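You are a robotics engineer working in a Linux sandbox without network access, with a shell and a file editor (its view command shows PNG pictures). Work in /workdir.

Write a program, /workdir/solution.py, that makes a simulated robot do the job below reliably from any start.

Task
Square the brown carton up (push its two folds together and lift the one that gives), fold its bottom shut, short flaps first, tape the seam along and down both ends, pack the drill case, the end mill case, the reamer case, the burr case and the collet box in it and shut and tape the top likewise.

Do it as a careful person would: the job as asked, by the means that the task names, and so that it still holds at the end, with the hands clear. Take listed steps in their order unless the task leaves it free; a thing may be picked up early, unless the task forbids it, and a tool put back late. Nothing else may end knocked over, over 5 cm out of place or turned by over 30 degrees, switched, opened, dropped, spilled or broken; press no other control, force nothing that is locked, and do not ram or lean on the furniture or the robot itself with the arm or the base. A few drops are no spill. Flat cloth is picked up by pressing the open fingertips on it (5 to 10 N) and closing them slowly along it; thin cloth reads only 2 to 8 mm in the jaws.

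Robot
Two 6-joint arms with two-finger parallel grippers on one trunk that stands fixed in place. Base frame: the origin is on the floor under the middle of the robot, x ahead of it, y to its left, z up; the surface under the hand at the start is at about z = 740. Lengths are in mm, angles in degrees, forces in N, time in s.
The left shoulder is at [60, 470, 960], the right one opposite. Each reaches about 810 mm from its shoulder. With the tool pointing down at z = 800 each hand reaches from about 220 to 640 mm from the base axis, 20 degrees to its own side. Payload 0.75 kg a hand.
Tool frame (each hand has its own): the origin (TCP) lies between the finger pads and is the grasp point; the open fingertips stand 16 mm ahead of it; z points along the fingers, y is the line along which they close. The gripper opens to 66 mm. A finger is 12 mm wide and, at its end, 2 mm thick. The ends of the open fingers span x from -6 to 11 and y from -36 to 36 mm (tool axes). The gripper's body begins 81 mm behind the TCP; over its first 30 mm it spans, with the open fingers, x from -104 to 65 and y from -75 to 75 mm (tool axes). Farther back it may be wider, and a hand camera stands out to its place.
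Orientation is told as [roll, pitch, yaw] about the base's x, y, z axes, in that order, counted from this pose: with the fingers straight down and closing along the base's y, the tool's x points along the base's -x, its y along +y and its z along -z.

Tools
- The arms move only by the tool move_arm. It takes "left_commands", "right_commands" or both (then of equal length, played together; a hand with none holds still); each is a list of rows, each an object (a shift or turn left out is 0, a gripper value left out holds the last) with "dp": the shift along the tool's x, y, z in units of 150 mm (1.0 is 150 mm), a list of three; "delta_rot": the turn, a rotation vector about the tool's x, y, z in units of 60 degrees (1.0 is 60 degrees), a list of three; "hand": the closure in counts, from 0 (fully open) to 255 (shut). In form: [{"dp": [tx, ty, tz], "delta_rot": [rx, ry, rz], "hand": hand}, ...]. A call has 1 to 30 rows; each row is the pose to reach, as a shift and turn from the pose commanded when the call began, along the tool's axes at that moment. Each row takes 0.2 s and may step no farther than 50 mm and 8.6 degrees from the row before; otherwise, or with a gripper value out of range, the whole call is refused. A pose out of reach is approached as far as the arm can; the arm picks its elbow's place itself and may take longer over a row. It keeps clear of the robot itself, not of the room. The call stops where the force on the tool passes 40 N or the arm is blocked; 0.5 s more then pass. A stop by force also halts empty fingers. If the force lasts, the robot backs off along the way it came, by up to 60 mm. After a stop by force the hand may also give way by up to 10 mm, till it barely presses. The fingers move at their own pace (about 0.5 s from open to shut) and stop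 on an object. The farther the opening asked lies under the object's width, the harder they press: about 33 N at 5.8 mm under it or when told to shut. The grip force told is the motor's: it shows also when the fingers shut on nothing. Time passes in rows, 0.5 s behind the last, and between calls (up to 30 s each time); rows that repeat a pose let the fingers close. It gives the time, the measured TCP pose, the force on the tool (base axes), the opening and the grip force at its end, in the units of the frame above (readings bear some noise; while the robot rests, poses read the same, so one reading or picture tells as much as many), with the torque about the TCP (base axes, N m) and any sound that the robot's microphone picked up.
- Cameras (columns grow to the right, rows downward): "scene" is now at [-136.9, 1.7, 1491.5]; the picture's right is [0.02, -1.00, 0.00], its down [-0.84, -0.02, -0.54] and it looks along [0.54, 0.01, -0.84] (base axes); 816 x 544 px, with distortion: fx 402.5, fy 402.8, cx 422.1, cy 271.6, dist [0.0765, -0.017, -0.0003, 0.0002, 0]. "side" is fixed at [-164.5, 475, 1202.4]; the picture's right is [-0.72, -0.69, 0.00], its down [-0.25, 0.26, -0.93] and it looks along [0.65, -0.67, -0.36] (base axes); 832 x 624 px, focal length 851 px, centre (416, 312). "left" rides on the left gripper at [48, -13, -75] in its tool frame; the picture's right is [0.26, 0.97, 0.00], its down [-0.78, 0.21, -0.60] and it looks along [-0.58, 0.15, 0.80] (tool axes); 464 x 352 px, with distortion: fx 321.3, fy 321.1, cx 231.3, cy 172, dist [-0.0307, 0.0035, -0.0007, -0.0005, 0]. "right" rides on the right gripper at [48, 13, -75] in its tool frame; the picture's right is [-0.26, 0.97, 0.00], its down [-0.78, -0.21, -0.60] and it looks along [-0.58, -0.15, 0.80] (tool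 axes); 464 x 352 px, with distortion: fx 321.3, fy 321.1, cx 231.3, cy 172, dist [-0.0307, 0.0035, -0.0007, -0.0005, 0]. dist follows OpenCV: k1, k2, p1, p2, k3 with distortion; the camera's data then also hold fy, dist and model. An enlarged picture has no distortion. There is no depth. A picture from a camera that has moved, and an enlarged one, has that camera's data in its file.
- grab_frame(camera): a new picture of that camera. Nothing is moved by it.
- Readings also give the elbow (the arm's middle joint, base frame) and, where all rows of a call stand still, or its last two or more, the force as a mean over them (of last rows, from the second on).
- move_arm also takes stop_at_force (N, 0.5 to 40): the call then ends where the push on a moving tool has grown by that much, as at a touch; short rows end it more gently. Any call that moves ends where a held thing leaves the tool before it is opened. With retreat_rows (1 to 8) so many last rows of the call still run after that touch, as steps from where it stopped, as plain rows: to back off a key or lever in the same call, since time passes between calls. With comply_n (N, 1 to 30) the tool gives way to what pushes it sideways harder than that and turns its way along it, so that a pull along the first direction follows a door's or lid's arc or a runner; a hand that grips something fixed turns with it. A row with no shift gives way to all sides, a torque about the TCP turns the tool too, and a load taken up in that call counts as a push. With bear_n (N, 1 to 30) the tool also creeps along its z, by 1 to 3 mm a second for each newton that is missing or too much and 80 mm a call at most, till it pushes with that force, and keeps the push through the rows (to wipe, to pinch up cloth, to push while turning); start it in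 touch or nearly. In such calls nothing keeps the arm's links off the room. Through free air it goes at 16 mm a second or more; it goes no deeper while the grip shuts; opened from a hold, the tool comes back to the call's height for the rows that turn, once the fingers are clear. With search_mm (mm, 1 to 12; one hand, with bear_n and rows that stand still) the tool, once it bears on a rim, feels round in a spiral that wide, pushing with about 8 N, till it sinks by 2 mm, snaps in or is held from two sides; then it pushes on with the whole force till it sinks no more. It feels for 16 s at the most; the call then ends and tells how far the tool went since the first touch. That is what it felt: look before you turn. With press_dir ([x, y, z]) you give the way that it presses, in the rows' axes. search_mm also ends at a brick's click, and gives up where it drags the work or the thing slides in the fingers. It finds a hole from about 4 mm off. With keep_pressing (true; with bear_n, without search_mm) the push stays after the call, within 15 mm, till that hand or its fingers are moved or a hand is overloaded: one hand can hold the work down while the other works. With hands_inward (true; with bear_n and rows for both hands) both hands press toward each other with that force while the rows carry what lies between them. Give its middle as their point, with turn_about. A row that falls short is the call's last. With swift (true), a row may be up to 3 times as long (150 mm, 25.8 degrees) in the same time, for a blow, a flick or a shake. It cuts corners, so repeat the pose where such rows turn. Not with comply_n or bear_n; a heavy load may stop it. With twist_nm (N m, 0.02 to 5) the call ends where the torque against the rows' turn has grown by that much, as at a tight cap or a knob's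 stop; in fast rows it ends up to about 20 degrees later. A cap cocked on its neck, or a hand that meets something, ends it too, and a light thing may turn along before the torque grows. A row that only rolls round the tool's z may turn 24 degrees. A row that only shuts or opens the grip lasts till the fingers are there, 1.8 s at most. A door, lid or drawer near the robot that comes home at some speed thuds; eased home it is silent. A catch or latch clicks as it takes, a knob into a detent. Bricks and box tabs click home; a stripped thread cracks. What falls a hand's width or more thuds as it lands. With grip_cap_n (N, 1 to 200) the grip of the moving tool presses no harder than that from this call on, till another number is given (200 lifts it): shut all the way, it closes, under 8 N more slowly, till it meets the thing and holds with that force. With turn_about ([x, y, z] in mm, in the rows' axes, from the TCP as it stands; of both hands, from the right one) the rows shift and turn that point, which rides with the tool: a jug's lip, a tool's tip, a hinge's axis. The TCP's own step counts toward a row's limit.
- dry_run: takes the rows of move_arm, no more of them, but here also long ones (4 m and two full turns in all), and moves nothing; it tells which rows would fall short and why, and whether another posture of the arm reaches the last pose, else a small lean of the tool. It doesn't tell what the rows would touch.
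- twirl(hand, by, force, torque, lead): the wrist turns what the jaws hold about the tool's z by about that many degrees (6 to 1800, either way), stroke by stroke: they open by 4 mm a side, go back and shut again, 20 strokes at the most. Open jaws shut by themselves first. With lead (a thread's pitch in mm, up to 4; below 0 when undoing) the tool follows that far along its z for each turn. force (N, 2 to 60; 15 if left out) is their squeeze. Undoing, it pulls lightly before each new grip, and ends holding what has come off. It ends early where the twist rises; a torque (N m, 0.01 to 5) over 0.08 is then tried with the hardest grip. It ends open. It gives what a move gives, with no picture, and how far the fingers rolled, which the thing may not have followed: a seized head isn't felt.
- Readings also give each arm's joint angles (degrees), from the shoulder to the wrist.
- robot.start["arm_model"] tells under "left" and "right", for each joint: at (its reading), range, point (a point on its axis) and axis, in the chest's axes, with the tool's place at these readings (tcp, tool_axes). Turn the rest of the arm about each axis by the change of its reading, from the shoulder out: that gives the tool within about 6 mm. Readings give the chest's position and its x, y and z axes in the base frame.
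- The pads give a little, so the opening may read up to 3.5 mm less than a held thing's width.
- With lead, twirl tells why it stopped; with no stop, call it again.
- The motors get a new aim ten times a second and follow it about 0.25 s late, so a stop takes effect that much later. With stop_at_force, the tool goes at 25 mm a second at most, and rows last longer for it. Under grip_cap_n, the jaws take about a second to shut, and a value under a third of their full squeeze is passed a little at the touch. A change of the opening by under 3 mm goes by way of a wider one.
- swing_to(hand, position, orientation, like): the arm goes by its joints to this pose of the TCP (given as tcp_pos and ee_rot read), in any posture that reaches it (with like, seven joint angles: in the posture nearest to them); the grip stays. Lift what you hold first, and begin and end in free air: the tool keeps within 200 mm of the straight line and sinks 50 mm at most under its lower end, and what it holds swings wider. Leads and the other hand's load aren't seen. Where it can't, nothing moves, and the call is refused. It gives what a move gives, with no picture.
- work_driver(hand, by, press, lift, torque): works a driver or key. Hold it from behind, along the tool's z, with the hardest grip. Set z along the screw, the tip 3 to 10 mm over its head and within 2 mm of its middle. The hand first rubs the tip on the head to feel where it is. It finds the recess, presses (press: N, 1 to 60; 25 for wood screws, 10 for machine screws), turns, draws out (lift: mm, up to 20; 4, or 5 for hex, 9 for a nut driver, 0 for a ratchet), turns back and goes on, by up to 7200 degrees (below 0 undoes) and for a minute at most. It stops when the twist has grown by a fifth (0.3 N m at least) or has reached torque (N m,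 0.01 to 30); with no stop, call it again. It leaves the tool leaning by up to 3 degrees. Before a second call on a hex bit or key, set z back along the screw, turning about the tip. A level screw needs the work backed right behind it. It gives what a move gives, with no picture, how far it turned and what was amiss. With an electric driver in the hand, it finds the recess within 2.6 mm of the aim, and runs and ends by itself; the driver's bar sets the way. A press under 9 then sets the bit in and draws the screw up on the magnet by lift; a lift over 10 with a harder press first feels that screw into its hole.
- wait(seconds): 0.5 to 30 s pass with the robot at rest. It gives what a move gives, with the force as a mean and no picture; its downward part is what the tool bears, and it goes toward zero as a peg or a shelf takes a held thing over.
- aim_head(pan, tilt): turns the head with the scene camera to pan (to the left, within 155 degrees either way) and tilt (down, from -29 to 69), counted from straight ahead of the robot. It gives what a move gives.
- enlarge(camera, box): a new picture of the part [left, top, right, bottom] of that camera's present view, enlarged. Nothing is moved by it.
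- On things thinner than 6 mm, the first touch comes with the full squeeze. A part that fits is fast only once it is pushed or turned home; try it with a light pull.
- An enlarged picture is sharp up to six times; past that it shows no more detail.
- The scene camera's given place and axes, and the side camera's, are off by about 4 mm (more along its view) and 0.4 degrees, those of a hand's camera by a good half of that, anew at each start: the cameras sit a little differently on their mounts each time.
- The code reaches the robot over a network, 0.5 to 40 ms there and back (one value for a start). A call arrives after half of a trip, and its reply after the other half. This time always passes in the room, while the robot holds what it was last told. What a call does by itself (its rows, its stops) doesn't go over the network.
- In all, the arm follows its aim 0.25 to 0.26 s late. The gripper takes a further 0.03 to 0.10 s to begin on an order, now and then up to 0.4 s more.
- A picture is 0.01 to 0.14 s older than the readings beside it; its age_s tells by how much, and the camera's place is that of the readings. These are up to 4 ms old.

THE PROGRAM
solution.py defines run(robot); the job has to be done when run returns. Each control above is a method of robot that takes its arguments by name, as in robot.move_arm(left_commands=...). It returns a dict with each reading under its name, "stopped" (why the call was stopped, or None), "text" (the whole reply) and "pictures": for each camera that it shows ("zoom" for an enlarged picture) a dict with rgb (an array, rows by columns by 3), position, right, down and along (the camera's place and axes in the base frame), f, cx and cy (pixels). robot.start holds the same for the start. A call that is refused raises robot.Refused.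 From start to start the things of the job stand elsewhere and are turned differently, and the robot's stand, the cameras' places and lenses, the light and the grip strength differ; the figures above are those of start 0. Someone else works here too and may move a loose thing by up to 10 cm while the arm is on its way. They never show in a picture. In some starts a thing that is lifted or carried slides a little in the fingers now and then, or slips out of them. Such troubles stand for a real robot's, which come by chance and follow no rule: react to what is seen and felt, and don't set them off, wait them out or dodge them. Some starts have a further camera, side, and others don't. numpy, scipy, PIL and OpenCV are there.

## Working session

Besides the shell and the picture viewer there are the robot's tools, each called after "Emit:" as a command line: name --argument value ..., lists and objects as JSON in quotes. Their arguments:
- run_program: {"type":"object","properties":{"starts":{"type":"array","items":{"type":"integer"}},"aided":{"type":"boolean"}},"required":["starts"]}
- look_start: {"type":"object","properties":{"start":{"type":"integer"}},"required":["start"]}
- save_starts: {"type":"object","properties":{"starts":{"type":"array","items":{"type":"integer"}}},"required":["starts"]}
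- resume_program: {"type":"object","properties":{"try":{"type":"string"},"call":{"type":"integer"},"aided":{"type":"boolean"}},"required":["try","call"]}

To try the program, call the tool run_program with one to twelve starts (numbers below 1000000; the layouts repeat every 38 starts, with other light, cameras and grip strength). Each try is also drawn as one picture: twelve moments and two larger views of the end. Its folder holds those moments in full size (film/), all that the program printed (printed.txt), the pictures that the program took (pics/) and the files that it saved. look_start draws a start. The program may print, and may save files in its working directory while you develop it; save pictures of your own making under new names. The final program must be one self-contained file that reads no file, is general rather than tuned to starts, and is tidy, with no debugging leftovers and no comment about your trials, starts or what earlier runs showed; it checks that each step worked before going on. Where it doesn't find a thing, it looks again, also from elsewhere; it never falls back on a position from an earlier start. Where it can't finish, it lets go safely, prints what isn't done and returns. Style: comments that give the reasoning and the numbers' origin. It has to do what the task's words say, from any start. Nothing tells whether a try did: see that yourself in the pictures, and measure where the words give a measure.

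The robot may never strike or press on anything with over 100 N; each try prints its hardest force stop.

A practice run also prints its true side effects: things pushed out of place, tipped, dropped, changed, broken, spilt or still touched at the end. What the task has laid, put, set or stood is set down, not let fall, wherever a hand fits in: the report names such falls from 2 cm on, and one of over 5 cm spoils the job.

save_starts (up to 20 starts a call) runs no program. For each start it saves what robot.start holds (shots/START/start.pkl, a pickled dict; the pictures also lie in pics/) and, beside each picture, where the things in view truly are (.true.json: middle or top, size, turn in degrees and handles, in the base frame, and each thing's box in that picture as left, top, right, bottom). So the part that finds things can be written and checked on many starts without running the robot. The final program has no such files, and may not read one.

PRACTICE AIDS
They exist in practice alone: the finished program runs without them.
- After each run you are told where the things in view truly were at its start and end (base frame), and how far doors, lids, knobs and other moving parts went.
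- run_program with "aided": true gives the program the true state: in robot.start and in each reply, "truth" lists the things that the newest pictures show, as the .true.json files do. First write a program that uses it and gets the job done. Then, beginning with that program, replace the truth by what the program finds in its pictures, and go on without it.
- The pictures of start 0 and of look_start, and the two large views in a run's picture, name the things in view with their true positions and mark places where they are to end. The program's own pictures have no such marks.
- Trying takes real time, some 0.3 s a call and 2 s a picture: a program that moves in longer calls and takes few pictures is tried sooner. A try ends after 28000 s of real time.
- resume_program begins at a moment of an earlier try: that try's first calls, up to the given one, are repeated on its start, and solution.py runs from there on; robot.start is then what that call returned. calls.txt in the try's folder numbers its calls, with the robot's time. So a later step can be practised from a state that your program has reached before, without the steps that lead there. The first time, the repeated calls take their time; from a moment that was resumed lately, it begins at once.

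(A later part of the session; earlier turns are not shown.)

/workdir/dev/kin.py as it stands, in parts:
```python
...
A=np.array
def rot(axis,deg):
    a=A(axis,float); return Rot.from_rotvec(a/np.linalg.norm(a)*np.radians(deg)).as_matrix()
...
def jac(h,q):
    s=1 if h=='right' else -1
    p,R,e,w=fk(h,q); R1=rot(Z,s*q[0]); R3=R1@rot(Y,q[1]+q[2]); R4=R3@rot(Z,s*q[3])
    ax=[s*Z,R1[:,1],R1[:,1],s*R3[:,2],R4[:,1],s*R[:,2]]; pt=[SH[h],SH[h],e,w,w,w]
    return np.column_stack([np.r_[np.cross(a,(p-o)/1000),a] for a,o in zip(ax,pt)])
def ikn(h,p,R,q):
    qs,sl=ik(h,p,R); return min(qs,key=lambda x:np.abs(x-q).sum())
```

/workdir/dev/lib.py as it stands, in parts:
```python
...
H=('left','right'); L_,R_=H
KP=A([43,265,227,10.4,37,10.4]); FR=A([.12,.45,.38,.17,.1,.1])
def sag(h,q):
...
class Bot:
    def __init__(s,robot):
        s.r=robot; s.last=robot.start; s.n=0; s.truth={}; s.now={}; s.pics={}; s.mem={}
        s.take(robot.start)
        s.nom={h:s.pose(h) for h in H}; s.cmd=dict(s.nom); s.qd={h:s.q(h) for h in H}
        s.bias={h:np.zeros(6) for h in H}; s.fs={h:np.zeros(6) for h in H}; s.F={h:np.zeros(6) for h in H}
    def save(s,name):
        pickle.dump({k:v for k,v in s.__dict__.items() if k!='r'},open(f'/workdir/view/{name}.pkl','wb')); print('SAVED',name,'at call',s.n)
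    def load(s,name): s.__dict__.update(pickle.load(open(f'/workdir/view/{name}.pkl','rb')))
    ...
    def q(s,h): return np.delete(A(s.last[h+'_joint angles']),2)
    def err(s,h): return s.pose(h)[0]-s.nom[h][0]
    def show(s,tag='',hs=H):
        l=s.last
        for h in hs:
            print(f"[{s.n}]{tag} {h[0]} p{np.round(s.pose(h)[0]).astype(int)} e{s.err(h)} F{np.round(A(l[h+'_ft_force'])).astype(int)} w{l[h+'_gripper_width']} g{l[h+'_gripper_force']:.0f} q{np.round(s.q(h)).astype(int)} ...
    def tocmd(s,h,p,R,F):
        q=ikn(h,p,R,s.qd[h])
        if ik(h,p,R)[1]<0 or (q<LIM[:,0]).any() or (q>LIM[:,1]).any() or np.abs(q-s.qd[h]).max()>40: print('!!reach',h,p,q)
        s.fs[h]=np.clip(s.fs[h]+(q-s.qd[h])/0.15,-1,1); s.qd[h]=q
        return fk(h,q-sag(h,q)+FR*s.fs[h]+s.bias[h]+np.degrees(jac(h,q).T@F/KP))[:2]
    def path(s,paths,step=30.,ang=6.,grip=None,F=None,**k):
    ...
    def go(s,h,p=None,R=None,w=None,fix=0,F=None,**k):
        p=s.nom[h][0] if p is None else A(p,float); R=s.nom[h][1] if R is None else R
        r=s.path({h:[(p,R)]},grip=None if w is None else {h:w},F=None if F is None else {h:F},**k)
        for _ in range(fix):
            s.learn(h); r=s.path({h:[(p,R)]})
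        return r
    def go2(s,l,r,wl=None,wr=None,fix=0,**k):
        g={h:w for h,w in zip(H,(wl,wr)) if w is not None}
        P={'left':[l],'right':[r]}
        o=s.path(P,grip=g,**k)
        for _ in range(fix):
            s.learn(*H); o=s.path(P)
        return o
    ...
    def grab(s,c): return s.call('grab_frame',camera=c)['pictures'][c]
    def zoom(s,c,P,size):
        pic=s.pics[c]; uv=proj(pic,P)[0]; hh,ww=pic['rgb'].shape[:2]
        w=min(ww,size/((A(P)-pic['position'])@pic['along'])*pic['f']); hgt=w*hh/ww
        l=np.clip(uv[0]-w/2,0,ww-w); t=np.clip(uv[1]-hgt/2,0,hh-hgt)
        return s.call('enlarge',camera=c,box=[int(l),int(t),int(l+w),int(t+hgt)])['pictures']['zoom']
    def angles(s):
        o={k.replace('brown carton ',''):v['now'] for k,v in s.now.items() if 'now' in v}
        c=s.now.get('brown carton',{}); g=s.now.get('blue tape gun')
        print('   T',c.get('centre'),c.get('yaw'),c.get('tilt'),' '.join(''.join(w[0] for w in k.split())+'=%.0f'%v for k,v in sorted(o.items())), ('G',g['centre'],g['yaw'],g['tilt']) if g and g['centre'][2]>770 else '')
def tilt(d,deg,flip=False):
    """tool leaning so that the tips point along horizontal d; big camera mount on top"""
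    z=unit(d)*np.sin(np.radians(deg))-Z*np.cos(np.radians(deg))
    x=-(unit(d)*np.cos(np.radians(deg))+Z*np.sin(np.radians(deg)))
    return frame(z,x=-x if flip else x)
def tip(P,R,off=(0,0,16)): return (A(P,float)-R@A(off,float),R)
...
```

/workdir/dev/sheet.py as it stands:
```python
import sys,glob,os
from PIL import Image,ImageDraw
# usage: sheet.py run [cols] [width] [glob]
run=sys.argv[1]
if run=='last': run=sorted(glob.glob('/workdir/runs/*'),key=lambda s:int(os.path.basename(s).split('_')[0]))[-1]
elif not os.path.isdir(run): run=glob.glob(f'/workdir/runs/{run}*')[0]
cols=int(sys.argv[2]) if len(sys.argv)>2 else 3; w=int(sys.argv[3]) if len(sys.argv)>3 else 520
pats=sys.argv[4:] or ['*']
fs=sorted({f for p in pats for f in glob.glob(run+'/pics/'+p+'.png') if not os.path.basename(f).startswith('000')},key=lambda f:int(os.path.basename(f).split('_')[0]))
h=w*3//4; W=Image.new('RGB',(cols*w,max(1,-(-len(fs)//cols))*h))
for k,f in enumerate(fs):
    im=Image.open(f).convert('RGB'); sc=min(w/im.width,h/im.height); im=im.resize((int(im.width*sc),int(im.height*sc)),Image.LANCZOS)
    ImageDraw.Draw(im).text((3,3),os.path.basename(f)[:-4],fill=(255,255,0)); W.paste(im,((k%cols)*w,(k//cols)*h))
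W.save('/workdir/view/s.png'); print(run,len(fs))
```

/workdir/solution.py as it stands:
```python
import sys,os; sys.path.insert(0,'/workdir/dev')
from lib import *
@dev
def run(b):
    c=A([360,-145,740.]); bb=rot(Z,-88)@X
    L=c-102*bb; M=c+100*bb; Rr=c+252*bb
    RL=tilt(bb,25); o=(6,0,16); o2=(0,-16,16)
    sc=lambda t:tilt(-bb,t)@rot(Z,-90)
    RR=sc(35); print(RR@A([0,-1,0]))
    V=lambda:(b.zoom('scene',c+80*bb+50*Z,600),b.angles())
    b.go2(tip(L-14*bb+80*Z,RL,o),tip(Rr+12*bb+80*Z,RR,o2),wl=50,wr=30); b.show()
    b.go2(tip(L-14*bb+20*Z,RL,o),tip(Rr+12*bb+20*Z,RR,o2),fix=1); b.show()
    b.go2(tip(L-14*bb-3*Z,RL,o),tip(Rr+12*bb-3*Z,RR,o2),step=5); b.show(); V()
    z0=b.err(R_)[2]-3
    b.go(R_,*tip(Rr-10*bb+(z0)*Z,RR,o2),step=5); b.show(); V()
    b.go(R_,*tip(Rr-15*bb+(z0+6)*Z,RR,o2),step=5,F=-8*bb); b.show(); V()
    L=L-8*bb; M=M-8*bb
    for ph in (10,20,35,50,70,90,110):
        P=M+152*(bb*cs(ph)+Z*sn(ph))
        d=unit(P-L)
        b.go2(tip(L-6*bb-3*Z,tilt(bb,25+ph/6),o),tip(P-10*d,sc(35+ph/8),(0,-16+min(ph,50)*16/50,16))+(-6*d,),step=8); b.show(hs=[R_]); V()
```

View /workdir/view/s.png

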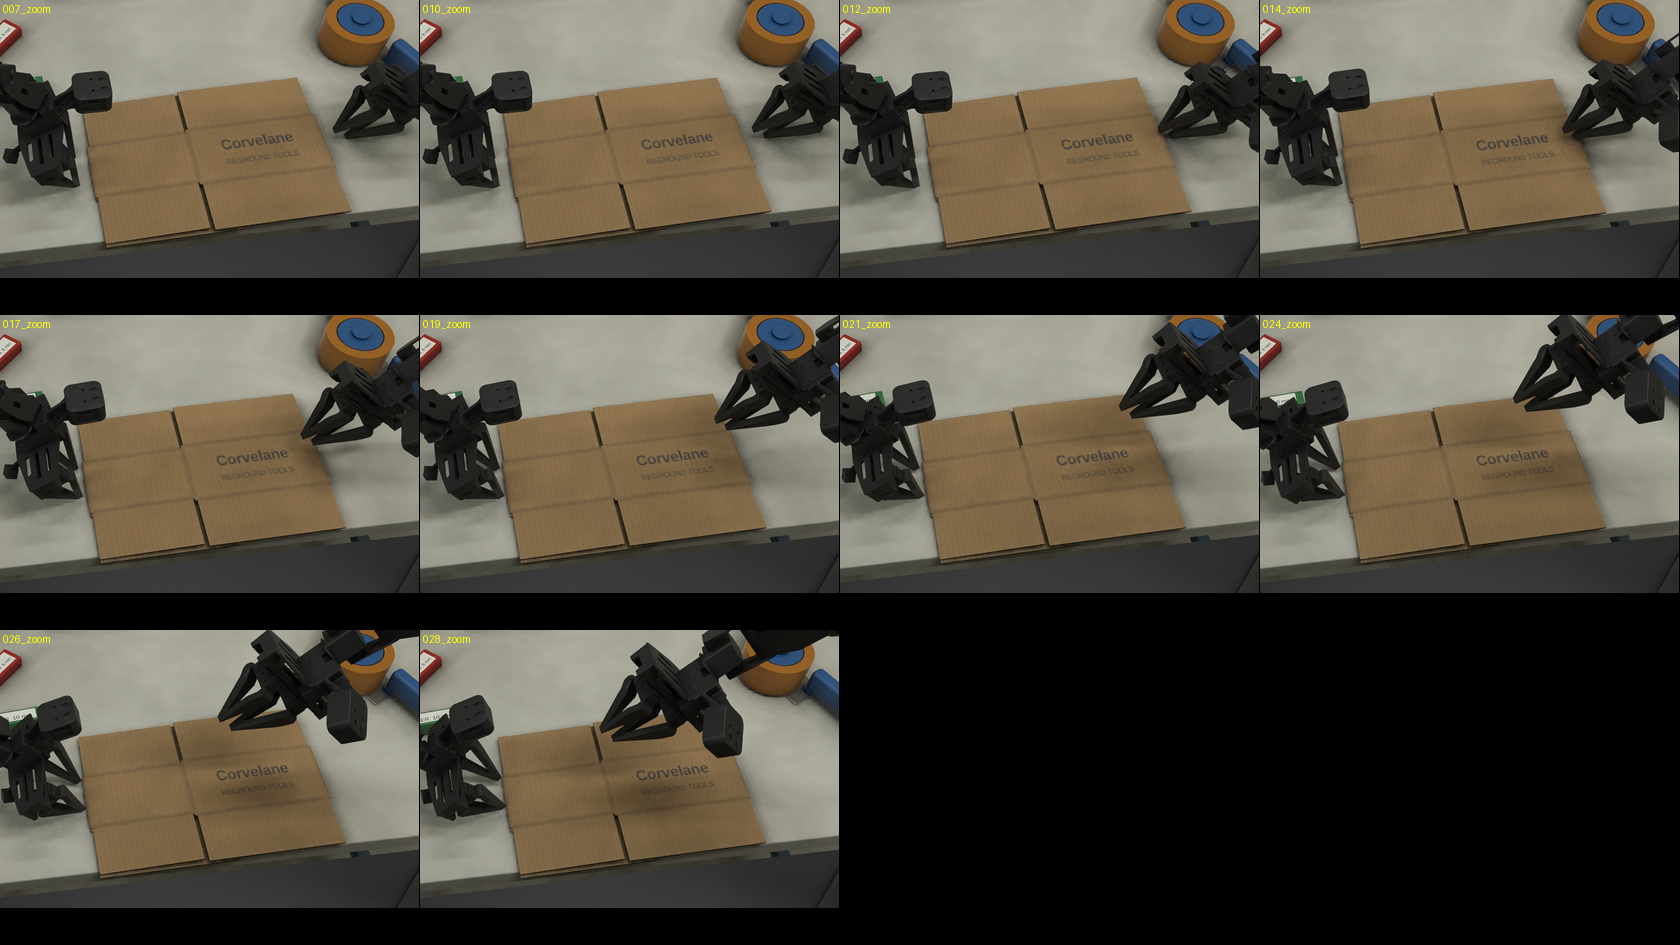

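```bash
cd /workdir; python3 - <<'E'
s=open('dev/lib.py').read()
s=s.replace("s.F={h:np.zeros(6) for h in H}\n","s.F={h:np.zeros(6) for h in H}\n        s.cmd={h:s.tocmd(h,*s.nom[h],s.F[h]) for h in H}\n",1)
open('dev/lib.py','w').write(s)
s=open('solution.py').read()
s=s.replace("rot(Z,-90)","rot(Z,90)").replace("Rr+12*bb-3*Z","Rr+12*bb+0*Z").replace("[2]-3","[2]").replace("L-14*bb-3*Z","L-14*bb+0*Z").replace("L-6*bb-3*Z","L-6*bb+0*Z")
open('solution.py','w').write(s)
E
```

```text
(no output)
```

Emit:
run_program --starts '[7]' --aided true

```text
start 7: the program ran to its end; ended at 24 s after 23 calls; force stops 0; side effects: pk carton left is still touched; pk carton right is still touched; pk carton back is still touched; picture: runs/012_start7/film.png
truly, at the start (base frame, mm): brown carton middle [360.0, -145.0, 742.0], turned -88.0 degrees; drill case middle [458.0, 216.0, 751.0], turned 14.0 degrees; brown carton inside top [318.0, -146.0, 818.0], turned -88.0 degrees; end mill case middle [317.0, 180.0, 752.0], turned 82.0 degrees; reamer case middle [515.0, 71.0, 753.0], turned -84.0 degrees; burr case middle [631.0, 80.0, 750.0], turned -41.0 degrees; collet box middle [612.0, 310.0, 764.0], turned -148.0 degrees; brown carton left wall middle [359.0, -119.0, 748.0], turned to 2.0 degrees (shut 90.0, open 0.0); brown carton left top flap middle [442.0, -117.0, 748.0], turned to 0.0 degrees (shut 90.0, open 0.0); brown carton front top flap middle [446.0, -142.0, 742.0], turned to 0.0 degrees (shut 90.0, open 0.0); brown carton left bottom flap middle [277.0, -122.0, 748.0], turned to 0.0 degrees (shut 90.0, open 0.0); brown carton back wall middle [364.0, -294.0, 751.0], turned to 178.0 degrees (shut 90.0, open 0.0); brown carton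 front bottom flap middle [274.0, -147.0, 742.0], turned to 0.0 degrees (shut 90.0, open 0.0); brown carton back top flap middle [450.0, -292.0, 751.0], turned to 0.0 degrees (shut 90.0, open 0.0); brown carton back bottom flap middle [278.0, -297.0, 751.0], turned to 0.0 degrees (shut 90.0, open 0.0); blue tape gun middle [534.0, -526.0, 769.0], turned 25.0 degrees
truly, at the end (base frame, mm): brown carton middle [391.0, -98.0, 793.0], turned -90.0 degrees; drill case middle [458.0, 216.0, 751.0], turned 14.0 degrees; brown carton inside top [348.0, -59.0, 859.0], turned -90.0 degrees; end mill case middle [317.0, 180.0, 752.0], turned 82.0 degrees; reamer case middle [515.0, 71.0, 753.0], turned -84.0 degrees; burr case middle [631.0, 80.0, 750.0], turned -41.0 degrees; collet box middle [612.0, 310.0, 764.0], turned -148.0 degrees; brown carton back wall middle [392.0, -222.0, 879.0], turned to 178.0 degrees (shut 90.0, open 0.0); brown carton left wall middle [391.0, -73.0, 786.0], turned to 2.0 degrees (shut 90.0, open 0.0); brown carton right bottom flap middle [309.0, -247.0, 886.0], turned to -0.0 degrees (shut 90.0, open 0.0); brown carton back top flap middle [478.0, -221.0, 879.0], turned to 0.0 degrees (shut 90.0, open 0.0); brown carton back bottom flap middle [305.0, -222.0, 879.0], turned to 0.0 degrees (shut 90.0, open 0.0); brown carton left bottom flap middle [308.0, -74.0, 786.0], turned to 0.0 degrees (shut 90.0, open 0.0); brown carton left top flap middle [473.0, -73.0, 786.0], turned to 0.0 degrees (shut 90.0, open 0.0); brown carton front bottom flap middle [304.0, -99.0, 793.0], turned to 0.1 degrees (shut 90.0, open 0.0); brown carton front top flap middle [477.0, -97.0, 793.0], turned to 0.0 degrees (shut 90.0, open 0.0)
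truly, parts that move: brown carton left wall turns from 90 (shut) to 0 (open) degrees: 2 at the start, 2 to 2 on the way, 2 at the end; brown carton left top flap turns from 90 (shut) to 0 (open) degrees: 0 at the start, 0 to 0 on the way, 0 at the end; brown carton front top flap turns from 90 (shut) to 0 (open) degrees: 0 at the start, 0 to 0 on the way, 0 at the end; brown carton left bottom flap turns from 90 (shut) to 0 (open) degrees: 0 at the start, 0 to 0 on the way, 0 at the end; brown carton back wall turns from 90 (shut) to 0 (open) degrees: 178 at the start, 178 to 178 on the way, 178 at the end; brown carton front bottom flap turns from 90 (shut) to 0 (open) degrees: 0 at the start, 0 to 0.1 on the way, 0.1 at the end; brown carton back top flap turns from 90 (shut) to 0 (open) degrees: 0 at the start, 0 to 0 on the way, 0 at the end; brown carton back bottom flap turns from 90 (shut) to 0 (open) degrees: 0 at the start, 0 to 0 on the way, 0 at the end
```

```bash
cd /workdir; python3 dev/sheet.py last 4 420; cut -c1-150 view/log.txt
```

```text
/workdir/runs/012_start7 10
[ 0.  -0.8 -0.6]
[1] l p[355 -28 838] e[-0.8 -0.8  0.9] F[-4  5  2] w49.9 g0 q[ 55  40  76  20  44 -45] 
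[1] r p[ 366 -406  840] e[-3.  -0.6 -2.4] F[-1  0  2] w30.0 g0 q[ -9  13 128  43  55 -41] 
[3] l p[356 -29 777] e[ 0.1 -1.   0.1] F[ 0 -1  2] w49.9 g0 q[ 55  46  77  22  37 -49] 
[3] r p[ 367 -406  780] e[-2.5 -0.6 -2.1] F[-1 -1  2] w30.0 g0 q[ -9  24 128  49  48 -51] 
[4] l p[355 -29 760] e[-1.2 -0.9  2.8] F[-6  9  8] w49.5 g0 q[ 55  48  77  24  36 -51] 
[4] r p[ 370 -406  762] e[ 1.2 -1.6 -0.1] F[-2 -1  4] w30.0 g0 q[ -9  27 128  52  45 -55] 
   T [360.0, -145.0, 742.0] -88.0 0 bbf=0 btf=0 bw=178 fbf=0 ftf=0 lbf=0 ltf=0 lw=2 rbf=-0 
[6] l p[355 -29 760] e[-0.9 -1.2  2.8] F[-5  6  8] w49.5 g0 q[ 55  48  77  24  36 -51] 
[6] r p[ 369 -384  763] e[ 1.1 -0.9  0.4] F[ 2 -1 -1] w30.0 g0 q[ -5  27 128  55  44 -54] 
   T [360.0, -138.0, 742.0] -89.0 0 bbf=0 btf=0 bw=178 fbf=0 ftf=0 lbf=0 ltf=0 lw=2 rbf=-0 
[8] l p[362 -26 760] e[5.6 1.8 2.6] F[-3  6  9] w50.4 g0 q[ 54  48  77  24  35 -51] 
[8] r p[ 365 -359  771] e[-3.4 19.1  2.4] F[ 4 -2 -5] w42.3 g4 q[ -2  26 129  58  45 -53] 
   T [371.0, -124.0, 745.0] -92.0 2 bbf=0 btf=0 bw=178 fbf=0 ftf=0 lbf=0 ltf=0 lw=2 rbf=-0 
[10] r p[ 363 -360  787] e[-5.5 16.1  1. ] F[ 0 -2 -3] w30.7 g0 q[ -2  23 129  55  48 -50] 
   T [372.0, -125.0, 752.0] -92.0 6 bbf=0 btf=0 bw=178 fbf=0 ftf=0 lbf=0 ltf=0 lw=2 rbf=-0 
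[12] r p[ 364 -356  809] e[-3.8 16.2 -0.1] F[ 3  0 -5] w30.7 g0 q[ -2  20 129  54  50 -47] 
   T [372.0, -125.0, 758.0] -92.0 9 bbf=0 btf=0 bw=178 fbf=0 ftf=0 lbf=0 ltf=0 lw=2 rbf=-0 
[14] r p[ 364 -341  840] e[-3.7 17.   0.4] F[ 0 -1 -4] w30.7 g0 q[  0  15 129  54  54 -42] 
   T [372.0, -124.0, 769.0] -92.0 16 bbf=0 btf=0 bw=178 fbf=0 ftf=0 lbf=0 ltf=0 lw=2 rbf=-0 
[16] r p[ 363 -320  865] e[-3.4 16.3  0.5] F[ 1 -1 -5] w30.7 g0 q[  3  12 128  55  56 -38] 
   T [372.0, -122.0, 779.0] -92.0 22 bbf=0 btf=0 bw=178 fbf=0 ftf=0 lbf=0 ltf=0 lw=2 rbf=-0 
[18] r p[ 359 -277  887] e[-6.  14.4 -2.1] F[ 0  0 -3] w30.7 g0 q[ 10   9 127  58  56 -33] 
   T [372.0, -116.0, 790.0] -92.0 29 bbf=0 btf=0 bw=178 fbf=0 ftf=0 lbf=0 ltf=0 lw=2 rbf=-0 
[20] r p[ 373 -251  898] e[  9.9 -10.2   1.1] F[ -3 -16  10] w31.4 g2 q[ 14   9 125  62  52 -30] 
   T [378.0, -109.0, 795.0] -90.0 32 bbf=0 btf=0 bw=178 fbf=0 ftf=0 lbf=0 ltf=0 lw=2 rbf=-0 
STOP stopped in row 6 (right hand): the arm was blocked (hand on something outside); the commanded pose is now the measured one
[22] r p[ 393 -243  893] e[0. 0. 0.] F[ 4  2 -2] w30.7 g1 q[ 14  12 124  66  49 -32] 
   T [391.0, -98.0, 793.0] -90.0 31 bbf=0 btf=0 bw=178 fbf=0 ftf=0 lbf=0 ltf=0 lw=2 rbf=-0 
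```

View /workdir/view/s.png

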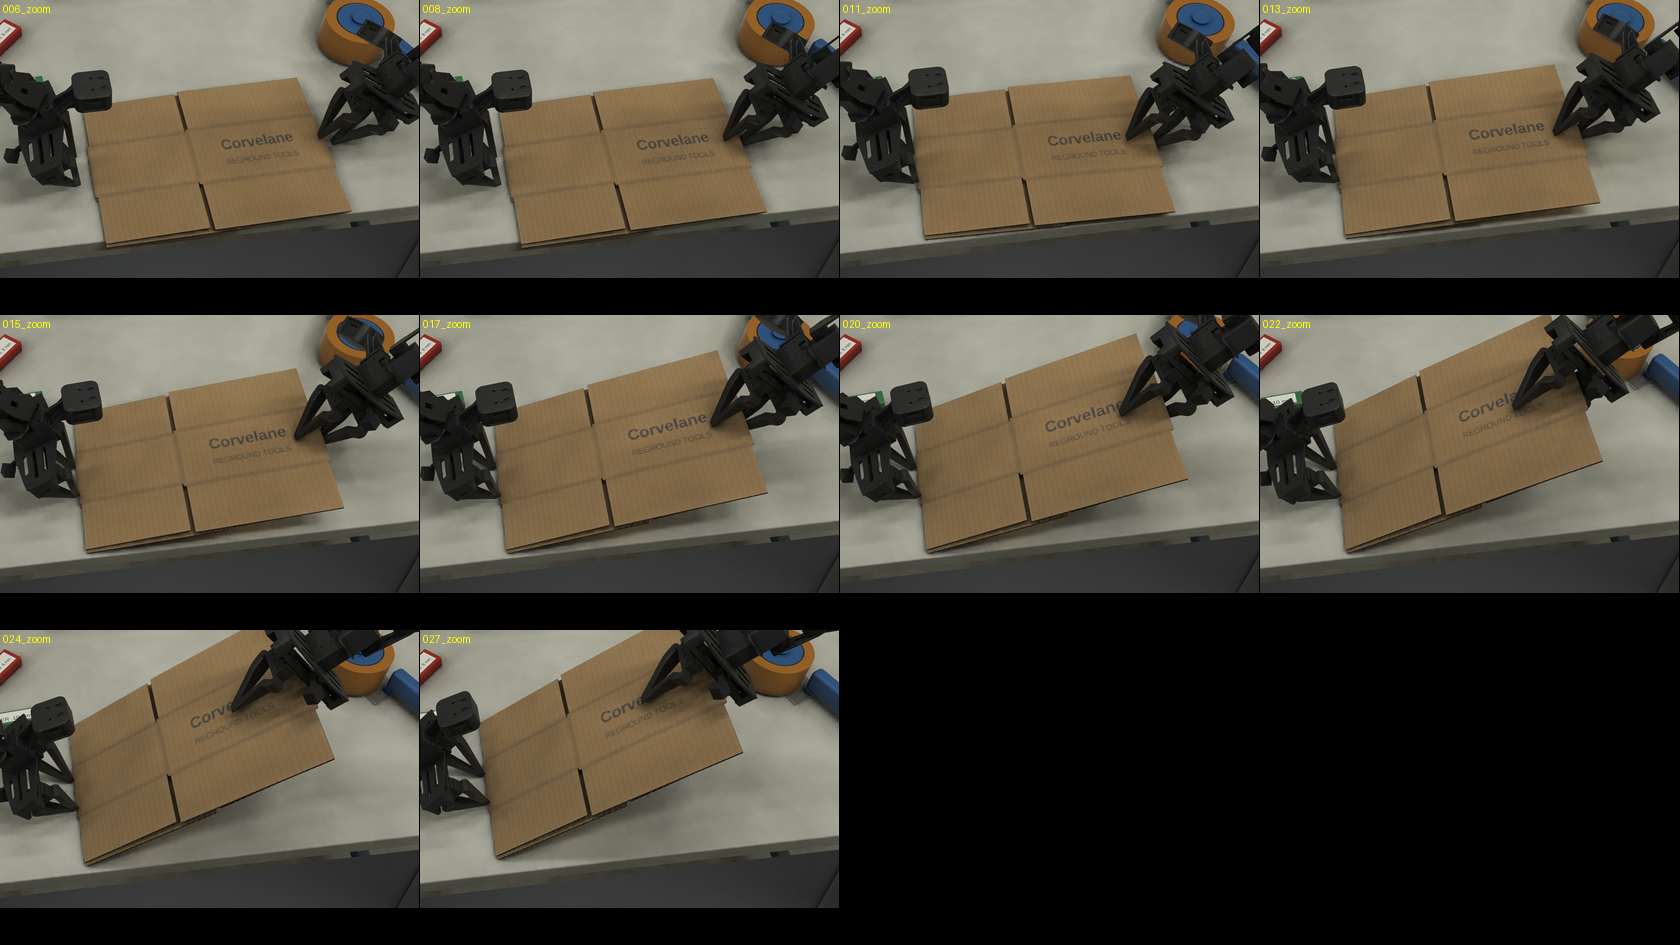

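```bash
cd /workdir; cat > solution.py <<'E'
import sys,os; sys.path.insert(0,'/workdir/dev')
from lib import *
@dev
def run(b):
    c=A([360,-145,740.]); bb=rot(Z,-88)@X
    L=c-102*bb; M=c+100*bb; Rr=c+252*bb
    RL=tilt(bb,25); o=(6,0,16); RR=tilt(-bb,12)
    V=lambda:(b.zoom('scene',c+80*bb+50*Z,600),b.angles())
    b.go2(tip(L-14*bb+80*Z,RL,o),tip(Rr+12*bb+80*Z,RR,o),wl=40,wr=40)
    b.go2(tip(L-14*bb+20*Z,RL,o),tip(Rr+12*bb+20*Z,RR,o),fix=1)
    b.go2(tip(L-14*bb+0*Z,RL,o),tip(Rr+12*bb+1*Z,RR,o),step=5); b.show()
    z0=b.err(R_)[2]+2
    b.go(R_,*tip(Rr-5*bb+(z0)*Z,RR,o),step=5); b.show(); V()
    for f,dz in ((6,0),(10,3),(14,8),(18,14),(22,20),(26,25)):
        b.go2(b.nom[L_]+(f*.8*bb-f*.3*Z,),tip(Rr-5*bb+(z0+dz)*Z,RR,o)+(-f*bb,),step=5); b.show(); V()
        print('   dq',ikn(R_,*b.cmd[R_],b.q(R_))-b.q(R_),-jac(R_,b.q(R_)).T@np.r_[b.last['right_ft_force'],b.last['right_torque']])
E
```

```text
(no output)
```

Emit:
run_program --starts '[7]' --aided true

```text
start 7: the program ran to its end; ended at 19 s after 18 calls; force stops 0; side effects: none; picture: runs/013_start7/film.png
truly, at the start (base frame, mm): brown carton middle [360.0, -145.0, 742.0], turned -88.0 degrees; drill case middle [458.0, 216.0, 751.0], turned 14.0 degrees; brown carton inside top [318.0, -146.0, 818.0], turned -88.0 degrees; end mill case middle [317.0, 180.0, 752.0], turned 82.0 degrees; reamer case middle [515.0, 71.0, 753.0], turned -84.0 degrees; burr case middle [631.0, 80.0, 750.0], turned -41.0 degrees; collet box middle [612.0, 310.0, 764.0], turned -148.0 degrees; brown carton left wall middle [359.0, -119.0, 748.0], turned to 2.0 degrees (shut 90.0, open 0.0); brown carton left top flap middle [442.0, -117.0, 748.0], turned to 0.0 degrees (shut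 90.0, open 0.0); brown carton front top flap middle [446.0, -142.0, 742.0], turned to 0.0 degrees (shut 90.0, open 0.0); brown carton left bottom flap middle [277.0, -122.0, 748.0], turned to 0.0 degrees (shut 90.0, open 0.0); brown carton back wall middle [364.0, -294.0, 751.0], turned to 178.0 degrees (shut 90.0, open 0.0); brown carton front bottom flap middle [274.0, -147.0, 742.0], turned to 0.0 degrees (shut 90.0, open 0.0); brown carton back top flap middle [450.0, -292.0, 751.0], turned to 0.0 degrees (shut 90.0, open 0.0); brown carton back bottom flap middle [278.0, -297.0, 751.0], turned to 0.0 degrees (shut 90.0, open 0.0); blue tape gun middle [534.0, -526.0, 769.0], turned 25.0 degrees
truly, at the end (base frame, mm): brown carton middle [363.0, -82.0, 742.0], turned -92.0 degrees; drill case middle [458.0, 216.0, 751.0], turned 14.0 degrees; brown carton inside top [321.0, -80.0, 818.0], turned -92.0 degrees; end mill case middle [317.0, 180.0, 752.0], turned 82.0 degrees; reamer case middle [515.0, 71.0, 753.0], turned -84.0 degrees; burr case middle [631.0, 80.0, 750.0], turned -41.0 degrees; collet box middle [612.0, 310.0, 764.0], turned -148.0 degrees; brown carton left bottom flap middle [282.0, -54.0, 748.0], turned to 0.0 degrees (shut 90.0, open 0.0); brown carton front bottom flap middle [277.0, -79.0, 742.0], turned to 0.1 degrees (shut 90.0, open 0.0); brown carton left wall middle [364.0, -57.0, 748.0], turned to 2.0 degrees (shut 90.0, open 0.0); brown carton right wall middle [356.0, -257.0, 744.0], turned to 2.0 degrees (shut 90.0, open 0.0); brown carton back wall middle [357.0, -232.0, 751.0], turned to 178.0 degrees (shut 90.0, open 0.0); brown carton right bottom flap middle [274.0, -254.0, 744.0], turned to -0.1 degrees (shut 90.0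, open 0.0); brown carton right top flap middle [439.0, -260.0, 744.0], turned to 0.1 degrees (shut 90.0, open 0.0); brown carton back bottom flap middle [271.0, -228.0, 751.0], turned to 0.1 degrees (shut 90.0, open 0.0); brown carton back top flap middle [444.0, -235.0, 751.0], turned to 0.0 degrees (shut 90.0, open 0.0)
truly, parts that move: brown carton left wall turns from 90 (shut) to 0 (open) degrees: 2 at the start, 2 to 2 on the way, 2 at the end; brown carton left top flap turns from 90 (shut) to 0 (open) degrees: 0 at the start, -0.1 to 0 on the way, -0.1 at the end; brown carton front top flap turns from 90 (shut) to 0 (open) degrees: 0 at the start, 0 to 0.4 on the way, 0.4 at the end; brown carton left bottom flap turns from 90 (shut) to 0 (open) degrees: 0 at the start, 0 to 0 on the way, 0 at the end; brown carton back wall turns from 90 (shut) to 0 (open) degrees: 178 at the start, 178 to 178 on the way, 178 at the end; brown carton front bottom flap turns from 90 (shut) to 0 (open) degrees: 0 at the start, 0 to 0.1 on the way, 0.1 at the end; brown carton back top flap turns from 90 (shut) to 0 (open) degrees: 0 at the start, 0 to 0 on the way, 0 at the end; brown carton back bottom flap turns from 90 (shut) to 0 (open) degrees: 0 at the start, 0 to 0.1 on the way, 0.1 at the end
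```

```bash
cd /workdir; python3 dev/sheet.py last 4 420; cut -c1-150 view/log.txt
```

```text
/workdir/runs/013_start7 7
[4] l p[357 -28 760] e[ 1.2 -0.2  2.5] F[-3  2  5] w39.3 g0 q[ 54  48  78  24  35 -50] 
[4] r p[ 368 -406  758] e[-1.6  0.1 -0.2] F[-2 -1  7] w39.8 g0 q[   4   22  130   24   30 -109] 
[5] l p[357 -28 760] e[ 1.4 -0.3  2.5] F[-5  7  9] w39.4 g0 q[ 54  48  78  24  35 -50] 
[5] r p[ 369 -390  758] e[ 0.2 -0.7 -0.3] F[-3  0  3] w40.0 g0 q[   7   22  129   24   30 -106] 
   T [362.0, -133.0, 742.0] -89.0 0 bbf=0 btf=0 bw=178 fbf=0 ftf=0 lbf=0 ltf=0 lw=2 rbf=-0 
[7] l p[360 -29 760] e[ 4.  -1.3  2.6] F[-3 14 10] w39.9 g0 q[ 54  48  77  24  35 -50] 
[7] r p[ 369 -384  758] e[ 0.9  5.8 -0.2] F[ -3 -10   2] w40.4 g0 q[   8   22  129   26   30 -107] 
   T [365.0, -127.0, 742.0] -90.0 0 bbf=0 btf=0 bw=178 fbf=0 ftf=0 lbf=0 ltf=0 lw=2 rbf=-0 
   dq [ 2.1 -0.9 -0.5  1.8  0.4  0.5] [ 2.8 -0.  -1.4  1.3  0.1  0.3]
[9] l p[363 -28 760] e[ 7.3 -0.1  2.5] F[-2 19 12] w39.9 g0 q[ 54  48  77  25  35 -51] 
[9] r p[ 370 -382  760] e[ 1.   7.5 -1.4] F[  2 -18  -4] w40.4 g0 q[   8   22  129   27   31 -107] 
   T [368.0, -126.0, 742.0] -90.0 0 bbf=0 btf=0 bw=178 fbf=0 ftf=0 lbf=0 ltf=0 lw=2 rbf=-0 
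   dq [ 3.9 -2.1 -0.5  2.5  1.   1.1] [ 5.6 -1.1 -0.4  2.3  1.8  0.4]
[11] l p[366 -27 760] e[10.4  0.4  2.9] F[ 2 22 12] w40.2 g0 q[ 54  49  77  26  34 -51] 
[11] r p[ 370 -380  765] e[ 1.6  8.9 -1.3] F[  3 -25  -3] w40.4 g0 q[   7   21  129   28   32 -107] 
   T [370.0, -124.0, 744.0] -91.0 1 bbf=0 btf=0 bw=178 fbf=0 ftf=0 lbf=0 ltf=0 lw=2 rbf=-0 
   dq [ 5.7 -2.1 -0.5  3.5  1.3  2. ] [ 7.4 -0.9 -0.4  3.1  2.1  0.7]
STOP stopped in row 3 (right hand): the arm was blocked (hand on something outside); the commanded pose is now the measured one
[13] l p[369 -24 760] e[0. 0. 0.] F[-4  6  3] w40.2 g0 q[ 53  48  78  27  34 -50] 
[13] r p[ 370 -379  773] e[0. 0. 0.] F[ 1 -2  0] w40.0 g0 q[   7   20  129   28   33 -107] 
   T [371.0, -122.0, 746.0] -91.0 2 bbf=0 btf=0 bw=178 fbf=0 ftf=0 lbf=0 ltf=0 lw=2 rbf=-0 
   dq [ 0.1 -0.1  0.1  0.   0.   0.1] [ 0.5 -0.1  0.1  0.1  0.1 -0. ]
[15] l p[313 -76 779] e[-55.8 -51.7  18.6] F[-1 -1  0] w40.1 g0 q[ 60  48  77  33  32 -50] 
[15] r p[ 352 -317  789] e[-16.5  72.3  10. ] F[ 3  1 -4] w40.0 g0 q[  16   18  129   34   35 -103] 
   T [363.0, -82.0, 742.0] -92.0 0 bbf=0 btf=0 bw=178 fbf=0 ftf=0 lbf=0 ltf=-0 lw=2 rbf=-0 
   dq [ 0.1 -1.   0.1  0.1  0.3  0.2] [ 0.1 -0.8  0.6  0.   0.7  0. ]
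[17] l p[301 -84 780] e[-67.9 -59.5  20.3] F[ 1 -1 -2] w40.1 g0 q[ 61  48  77  34  32 -50] 
[17] r p[ 347 -304  795] e[-21.7  85.7  11.7] F[ 0  0 -3] w40.0 g0 q[  18   17  129   36   36 -102] 
   T [363.0, -82.0, 742.0] -92.0 0 bbf=0 btf=0 bw=178 fbf=0 ftf=0 lbf=0 ltf=-0 lw=2 rbf=-0 
   dq [ 0.2 -1.   0.1  0.6 -0.1 -0.2] [-0.1 -0.9 -0.3  0.2  0.3  0.1]
```

View /workdir/view/s.png

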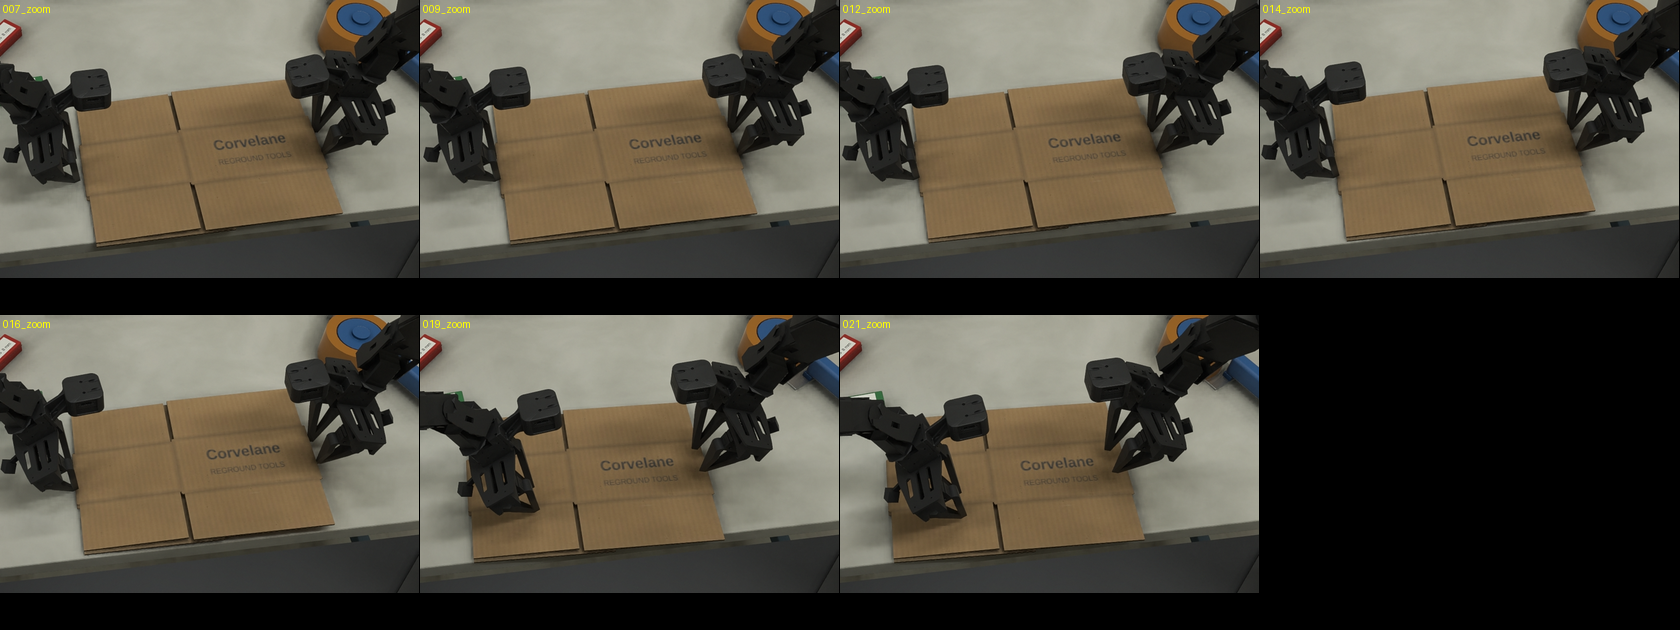

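```bash
cd /workdir; sed -i 's/KP=A(\[43,265,227,10.4,37,10.4\])/KP=A([78,265,227,45,80,20])/' dev/lib.py; cat > solution.py <<'E'
import sys,os; sys.path.insert(0,'/workdir/dev')
from lib import *
@dev
def run(b):
    c=A([360,-145,740.]); bb=rot(Z,-88)@X; a=np.cross(Z,bb)
    L=c-100*bb; M=c+100*bb; Rr=c+250*bb
    def look(h,P,R,size,d=130):
        s=1 if h==R_ else -1
        al=R@A([-.58,-.15*s,.8]); cam=P-al*d; p=cam-R@A([48,13*s,-75])
        b.go(h,p+60*Z,R); b.go(h,p,R,fix=1); b.grab(h); b.zoom(h,P,size); b.go(h,p+60*Z,R)
    look(R_,Rr-48*a+8*Z,tilt(rot(Z,30)@X,30),60,170)
    look(L_,L-48*a+5*Z,tilt(rot(Z,-40)@X,30),60,170)
E
```

```text
(no output)
```

Emit:
run_program --starts '[7]'

```text
start 7: the program ran to its end; ended at 4 s after 3 calls; force stops 0; side effects: none; picture: runs/014_start7/film.png
truly, at the start (base frame, mm): brown carton middle [360.0, -145.0, 742.0], turned -88.0 degrees; drill case middle [458.0, 216.0, 751.0], turned 14.0 degrees; brown carton inside top [318.0, -146.0, 818.0], turned -88.0 degrees; end mill case middle [317.0, 180.0, 752.0], turned 82.0 degrees; reamer case middle [515.0, 71.0, 753.0], turned -84.0 degrees; burr case middle [631.0, 80.0, 750.0], turned -41.0 degrees; collet box middle [612.0, 310.0, 764.0], turned -148.0 degrees; brown carton left wall middle [359.0, -119.0, 748.0], turned to 2.0 degrees (shut 90.0, open 0.0); brown carton left top flap middle [442.0, -117.0, 748.0], turned to 0.0 degrees (shut 90.0, open 0.0); brown carton front top flap middle [446.0, -142.0, 742.0], turned to 0.0 degrees (shut 90.0, open 0.0); brown carton left bottom flap middle [277.0, -122.0, 748.0], turned to 0.0 degrees (shut 90.0, open 0.0); brown carton back wall middle [364.0, -294.0, 751.0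], turned to 178.0 degrees (shut 90.0, open 0.0); brown carton front bottom flap middle [274.0, -147.0, 742.0], turned to 0.0 degrees (shut 90.0, open 0.0); brown carton back top flap middle [450.0, -292.0, 751.0], turned to 0.0 degrees (shut 90.0, open 0.0); brown carton back bottom flap middle [278.0, -297.0, 751.0], turned to 0.0 degrees (shut 90.0, open 0.0); blue tape gun middle [534.0, -526.0, 769.0], turned 25.0 degrees
truly, at the end (base frame, mm): brown carton middle [360.0, -145.0, 742.0], turned -88.0 degrees; drill case middle [458.0, 216.0, 751.0], turned 14.0 degrees; brown carton inside top [318.0, -146.0, 818.0], turned -88.0 degrees; end mill case middle [317.0, 180.0, 752.0], turned 82.0 degrees; reamer case middle [515.0, 71.0, 753.0], turned -84.0 degrees; burr case middle [631.0, 80.0, 750.0], turned -41.0 degrees; collet box middle [612.0, 310.0, 764.0], turned -148.0 degrees; brown carton right bottom flap middle [282.0, -322.0, 744.0], turned to -0.0 degrees (shut 90.0, open 0.0); brown carton back bottom flap middle [278.0, -297.0, 751.0], turned to 0.0 degrees (shut 90.0, open 0.0); brown carton right wall middle [365.0, -320.0, 744.0], turned to 2.0 degrees (shut 90.0, open 0.0); brown carton back wall middle [364.0, -294.0, 751.0], turned to 178.0 degrees (shut 90.0, open 0.0); brown carton right top flap middle [447.0, -317.0, 744.0], turned to -0.0 degrees (shut 90.0, open 0.0); brown carton back top flap middle [450.0, -292.0, 751.0], turned to 0.0 degrees (shut 90.0, open 0.0); brown carton front bottom flap middle [274.0, -147.0, 742.0], turned to 0.0 degrees (shut 90.0, open 0.0); brown carton left bottom flap middle [277.0, -122.0, 748.0], turned to 0.0 degrees (shut 90.0, open 0.0); brown carton left wall middle [359.0, -119.0, 748.0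], turned to 2.0 degrees (shut 90.0, open 0.0)
truly, parts that move: brown carton left wall turns from 90 (shut) to 0 (open) degrees: 2 at the start, 2 to 2 on the way, 2 at the end; brown carton left top flap turns from 90 (shut) to 0 (open) degrees: 0 at the start, 0 to 0 on the way, 0 at the end; brown carton front top flap turns from 90 (shut) to 0 (open) degrees: 0 at the start, 0 to 0 on the way, 0 at the end; brown carton left bottom flap turns from 90 (shut) to 0 (open) degrees: 0 at the start, 0 to 0 on the way, 0 at the end; brown carton back wall turns from 90 (shut) to 0 (open) degrees: 178 at the start, 178 to 178 on the way, 178 at the end; brown carton front bottom flap turns from 90 (shut) to 0 (open) degrees: 0 at the start, 0 to 0 on the way, 0 at the end; brown carton back top flap turns from 90 (shut) to 0 (open) degrees: 0 at the start, 0 to 0 on the way, 0 at the end; brown carton back bottom flap turns from 90 (shut) to 0 (open) degrees: 0 at the start, 0 to 0 on the way, 0 at the end
```

```bash
cd /workdir; python3 dev/sheet.py last 2 600; cut -c1-150 view/log.txt
```

```text
/workdir/runs/014_start7 0
!!reach right [ 250.1 -422.9  835.5] [ -1.6 -22.7 169.6  65.9  16.7 -93. ]
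!!reach right [ 250.1 -422.9  805.5] [  -1.6   -8.4  171.3  120.3   17.7 -149.6]
!!reach right [ 250.1 -422.9  775.5] [  -1.6    8.   171.5  148.    29.6 -179.5]
!!reach right [ 250.1 -422.9  775.5] [  -1.6    8.   171.5  148.    29.6 -179.5]
Traceback (most recent call last):
  File "/workdir/dev/lib.py", line 114, in run
    try: fn(Bot(robot))
         ~~^^^^^^^^^^^^
  File "solution.py", line 11, in run
    look(R_,Rr-48*a+8*Z,tilt(rot(Z,30)@X,30),60,170)
    ~~~~^^^^^^^^^^^^^^^^^^^^^^^^^^^^^^^^^^^^^^^^^^^^
  File "solution.py", line 10, in look
    b.go(h,p+60*Z,R); b.go(h,p,R,fix=1); b.grab(h); b.zoom(h,P,size); b.go(h,p+60*Z,R)
                      ~~~~^^^^^^^^^^^^^
  File "/workdir/dev/lib.py", line 81, in go
    s.learn(h); r=s.path({h:[(p,R)]})
                  ~~~~~~^^^^^^^^^^^^^
  File "/workdir/dev/lib.py", line 67, in path
    r=s.call('move_arm',**kw,**k)
  File "/workdir/dev/lib.py", line 27, in call
    s.n+=1; return s.take(getattr(s.r,name)(**k))
                          ~~~~~~~~~~~~~~~~~^^^^^
Refused: row 1 steps farther than a row can; nothing moved
```

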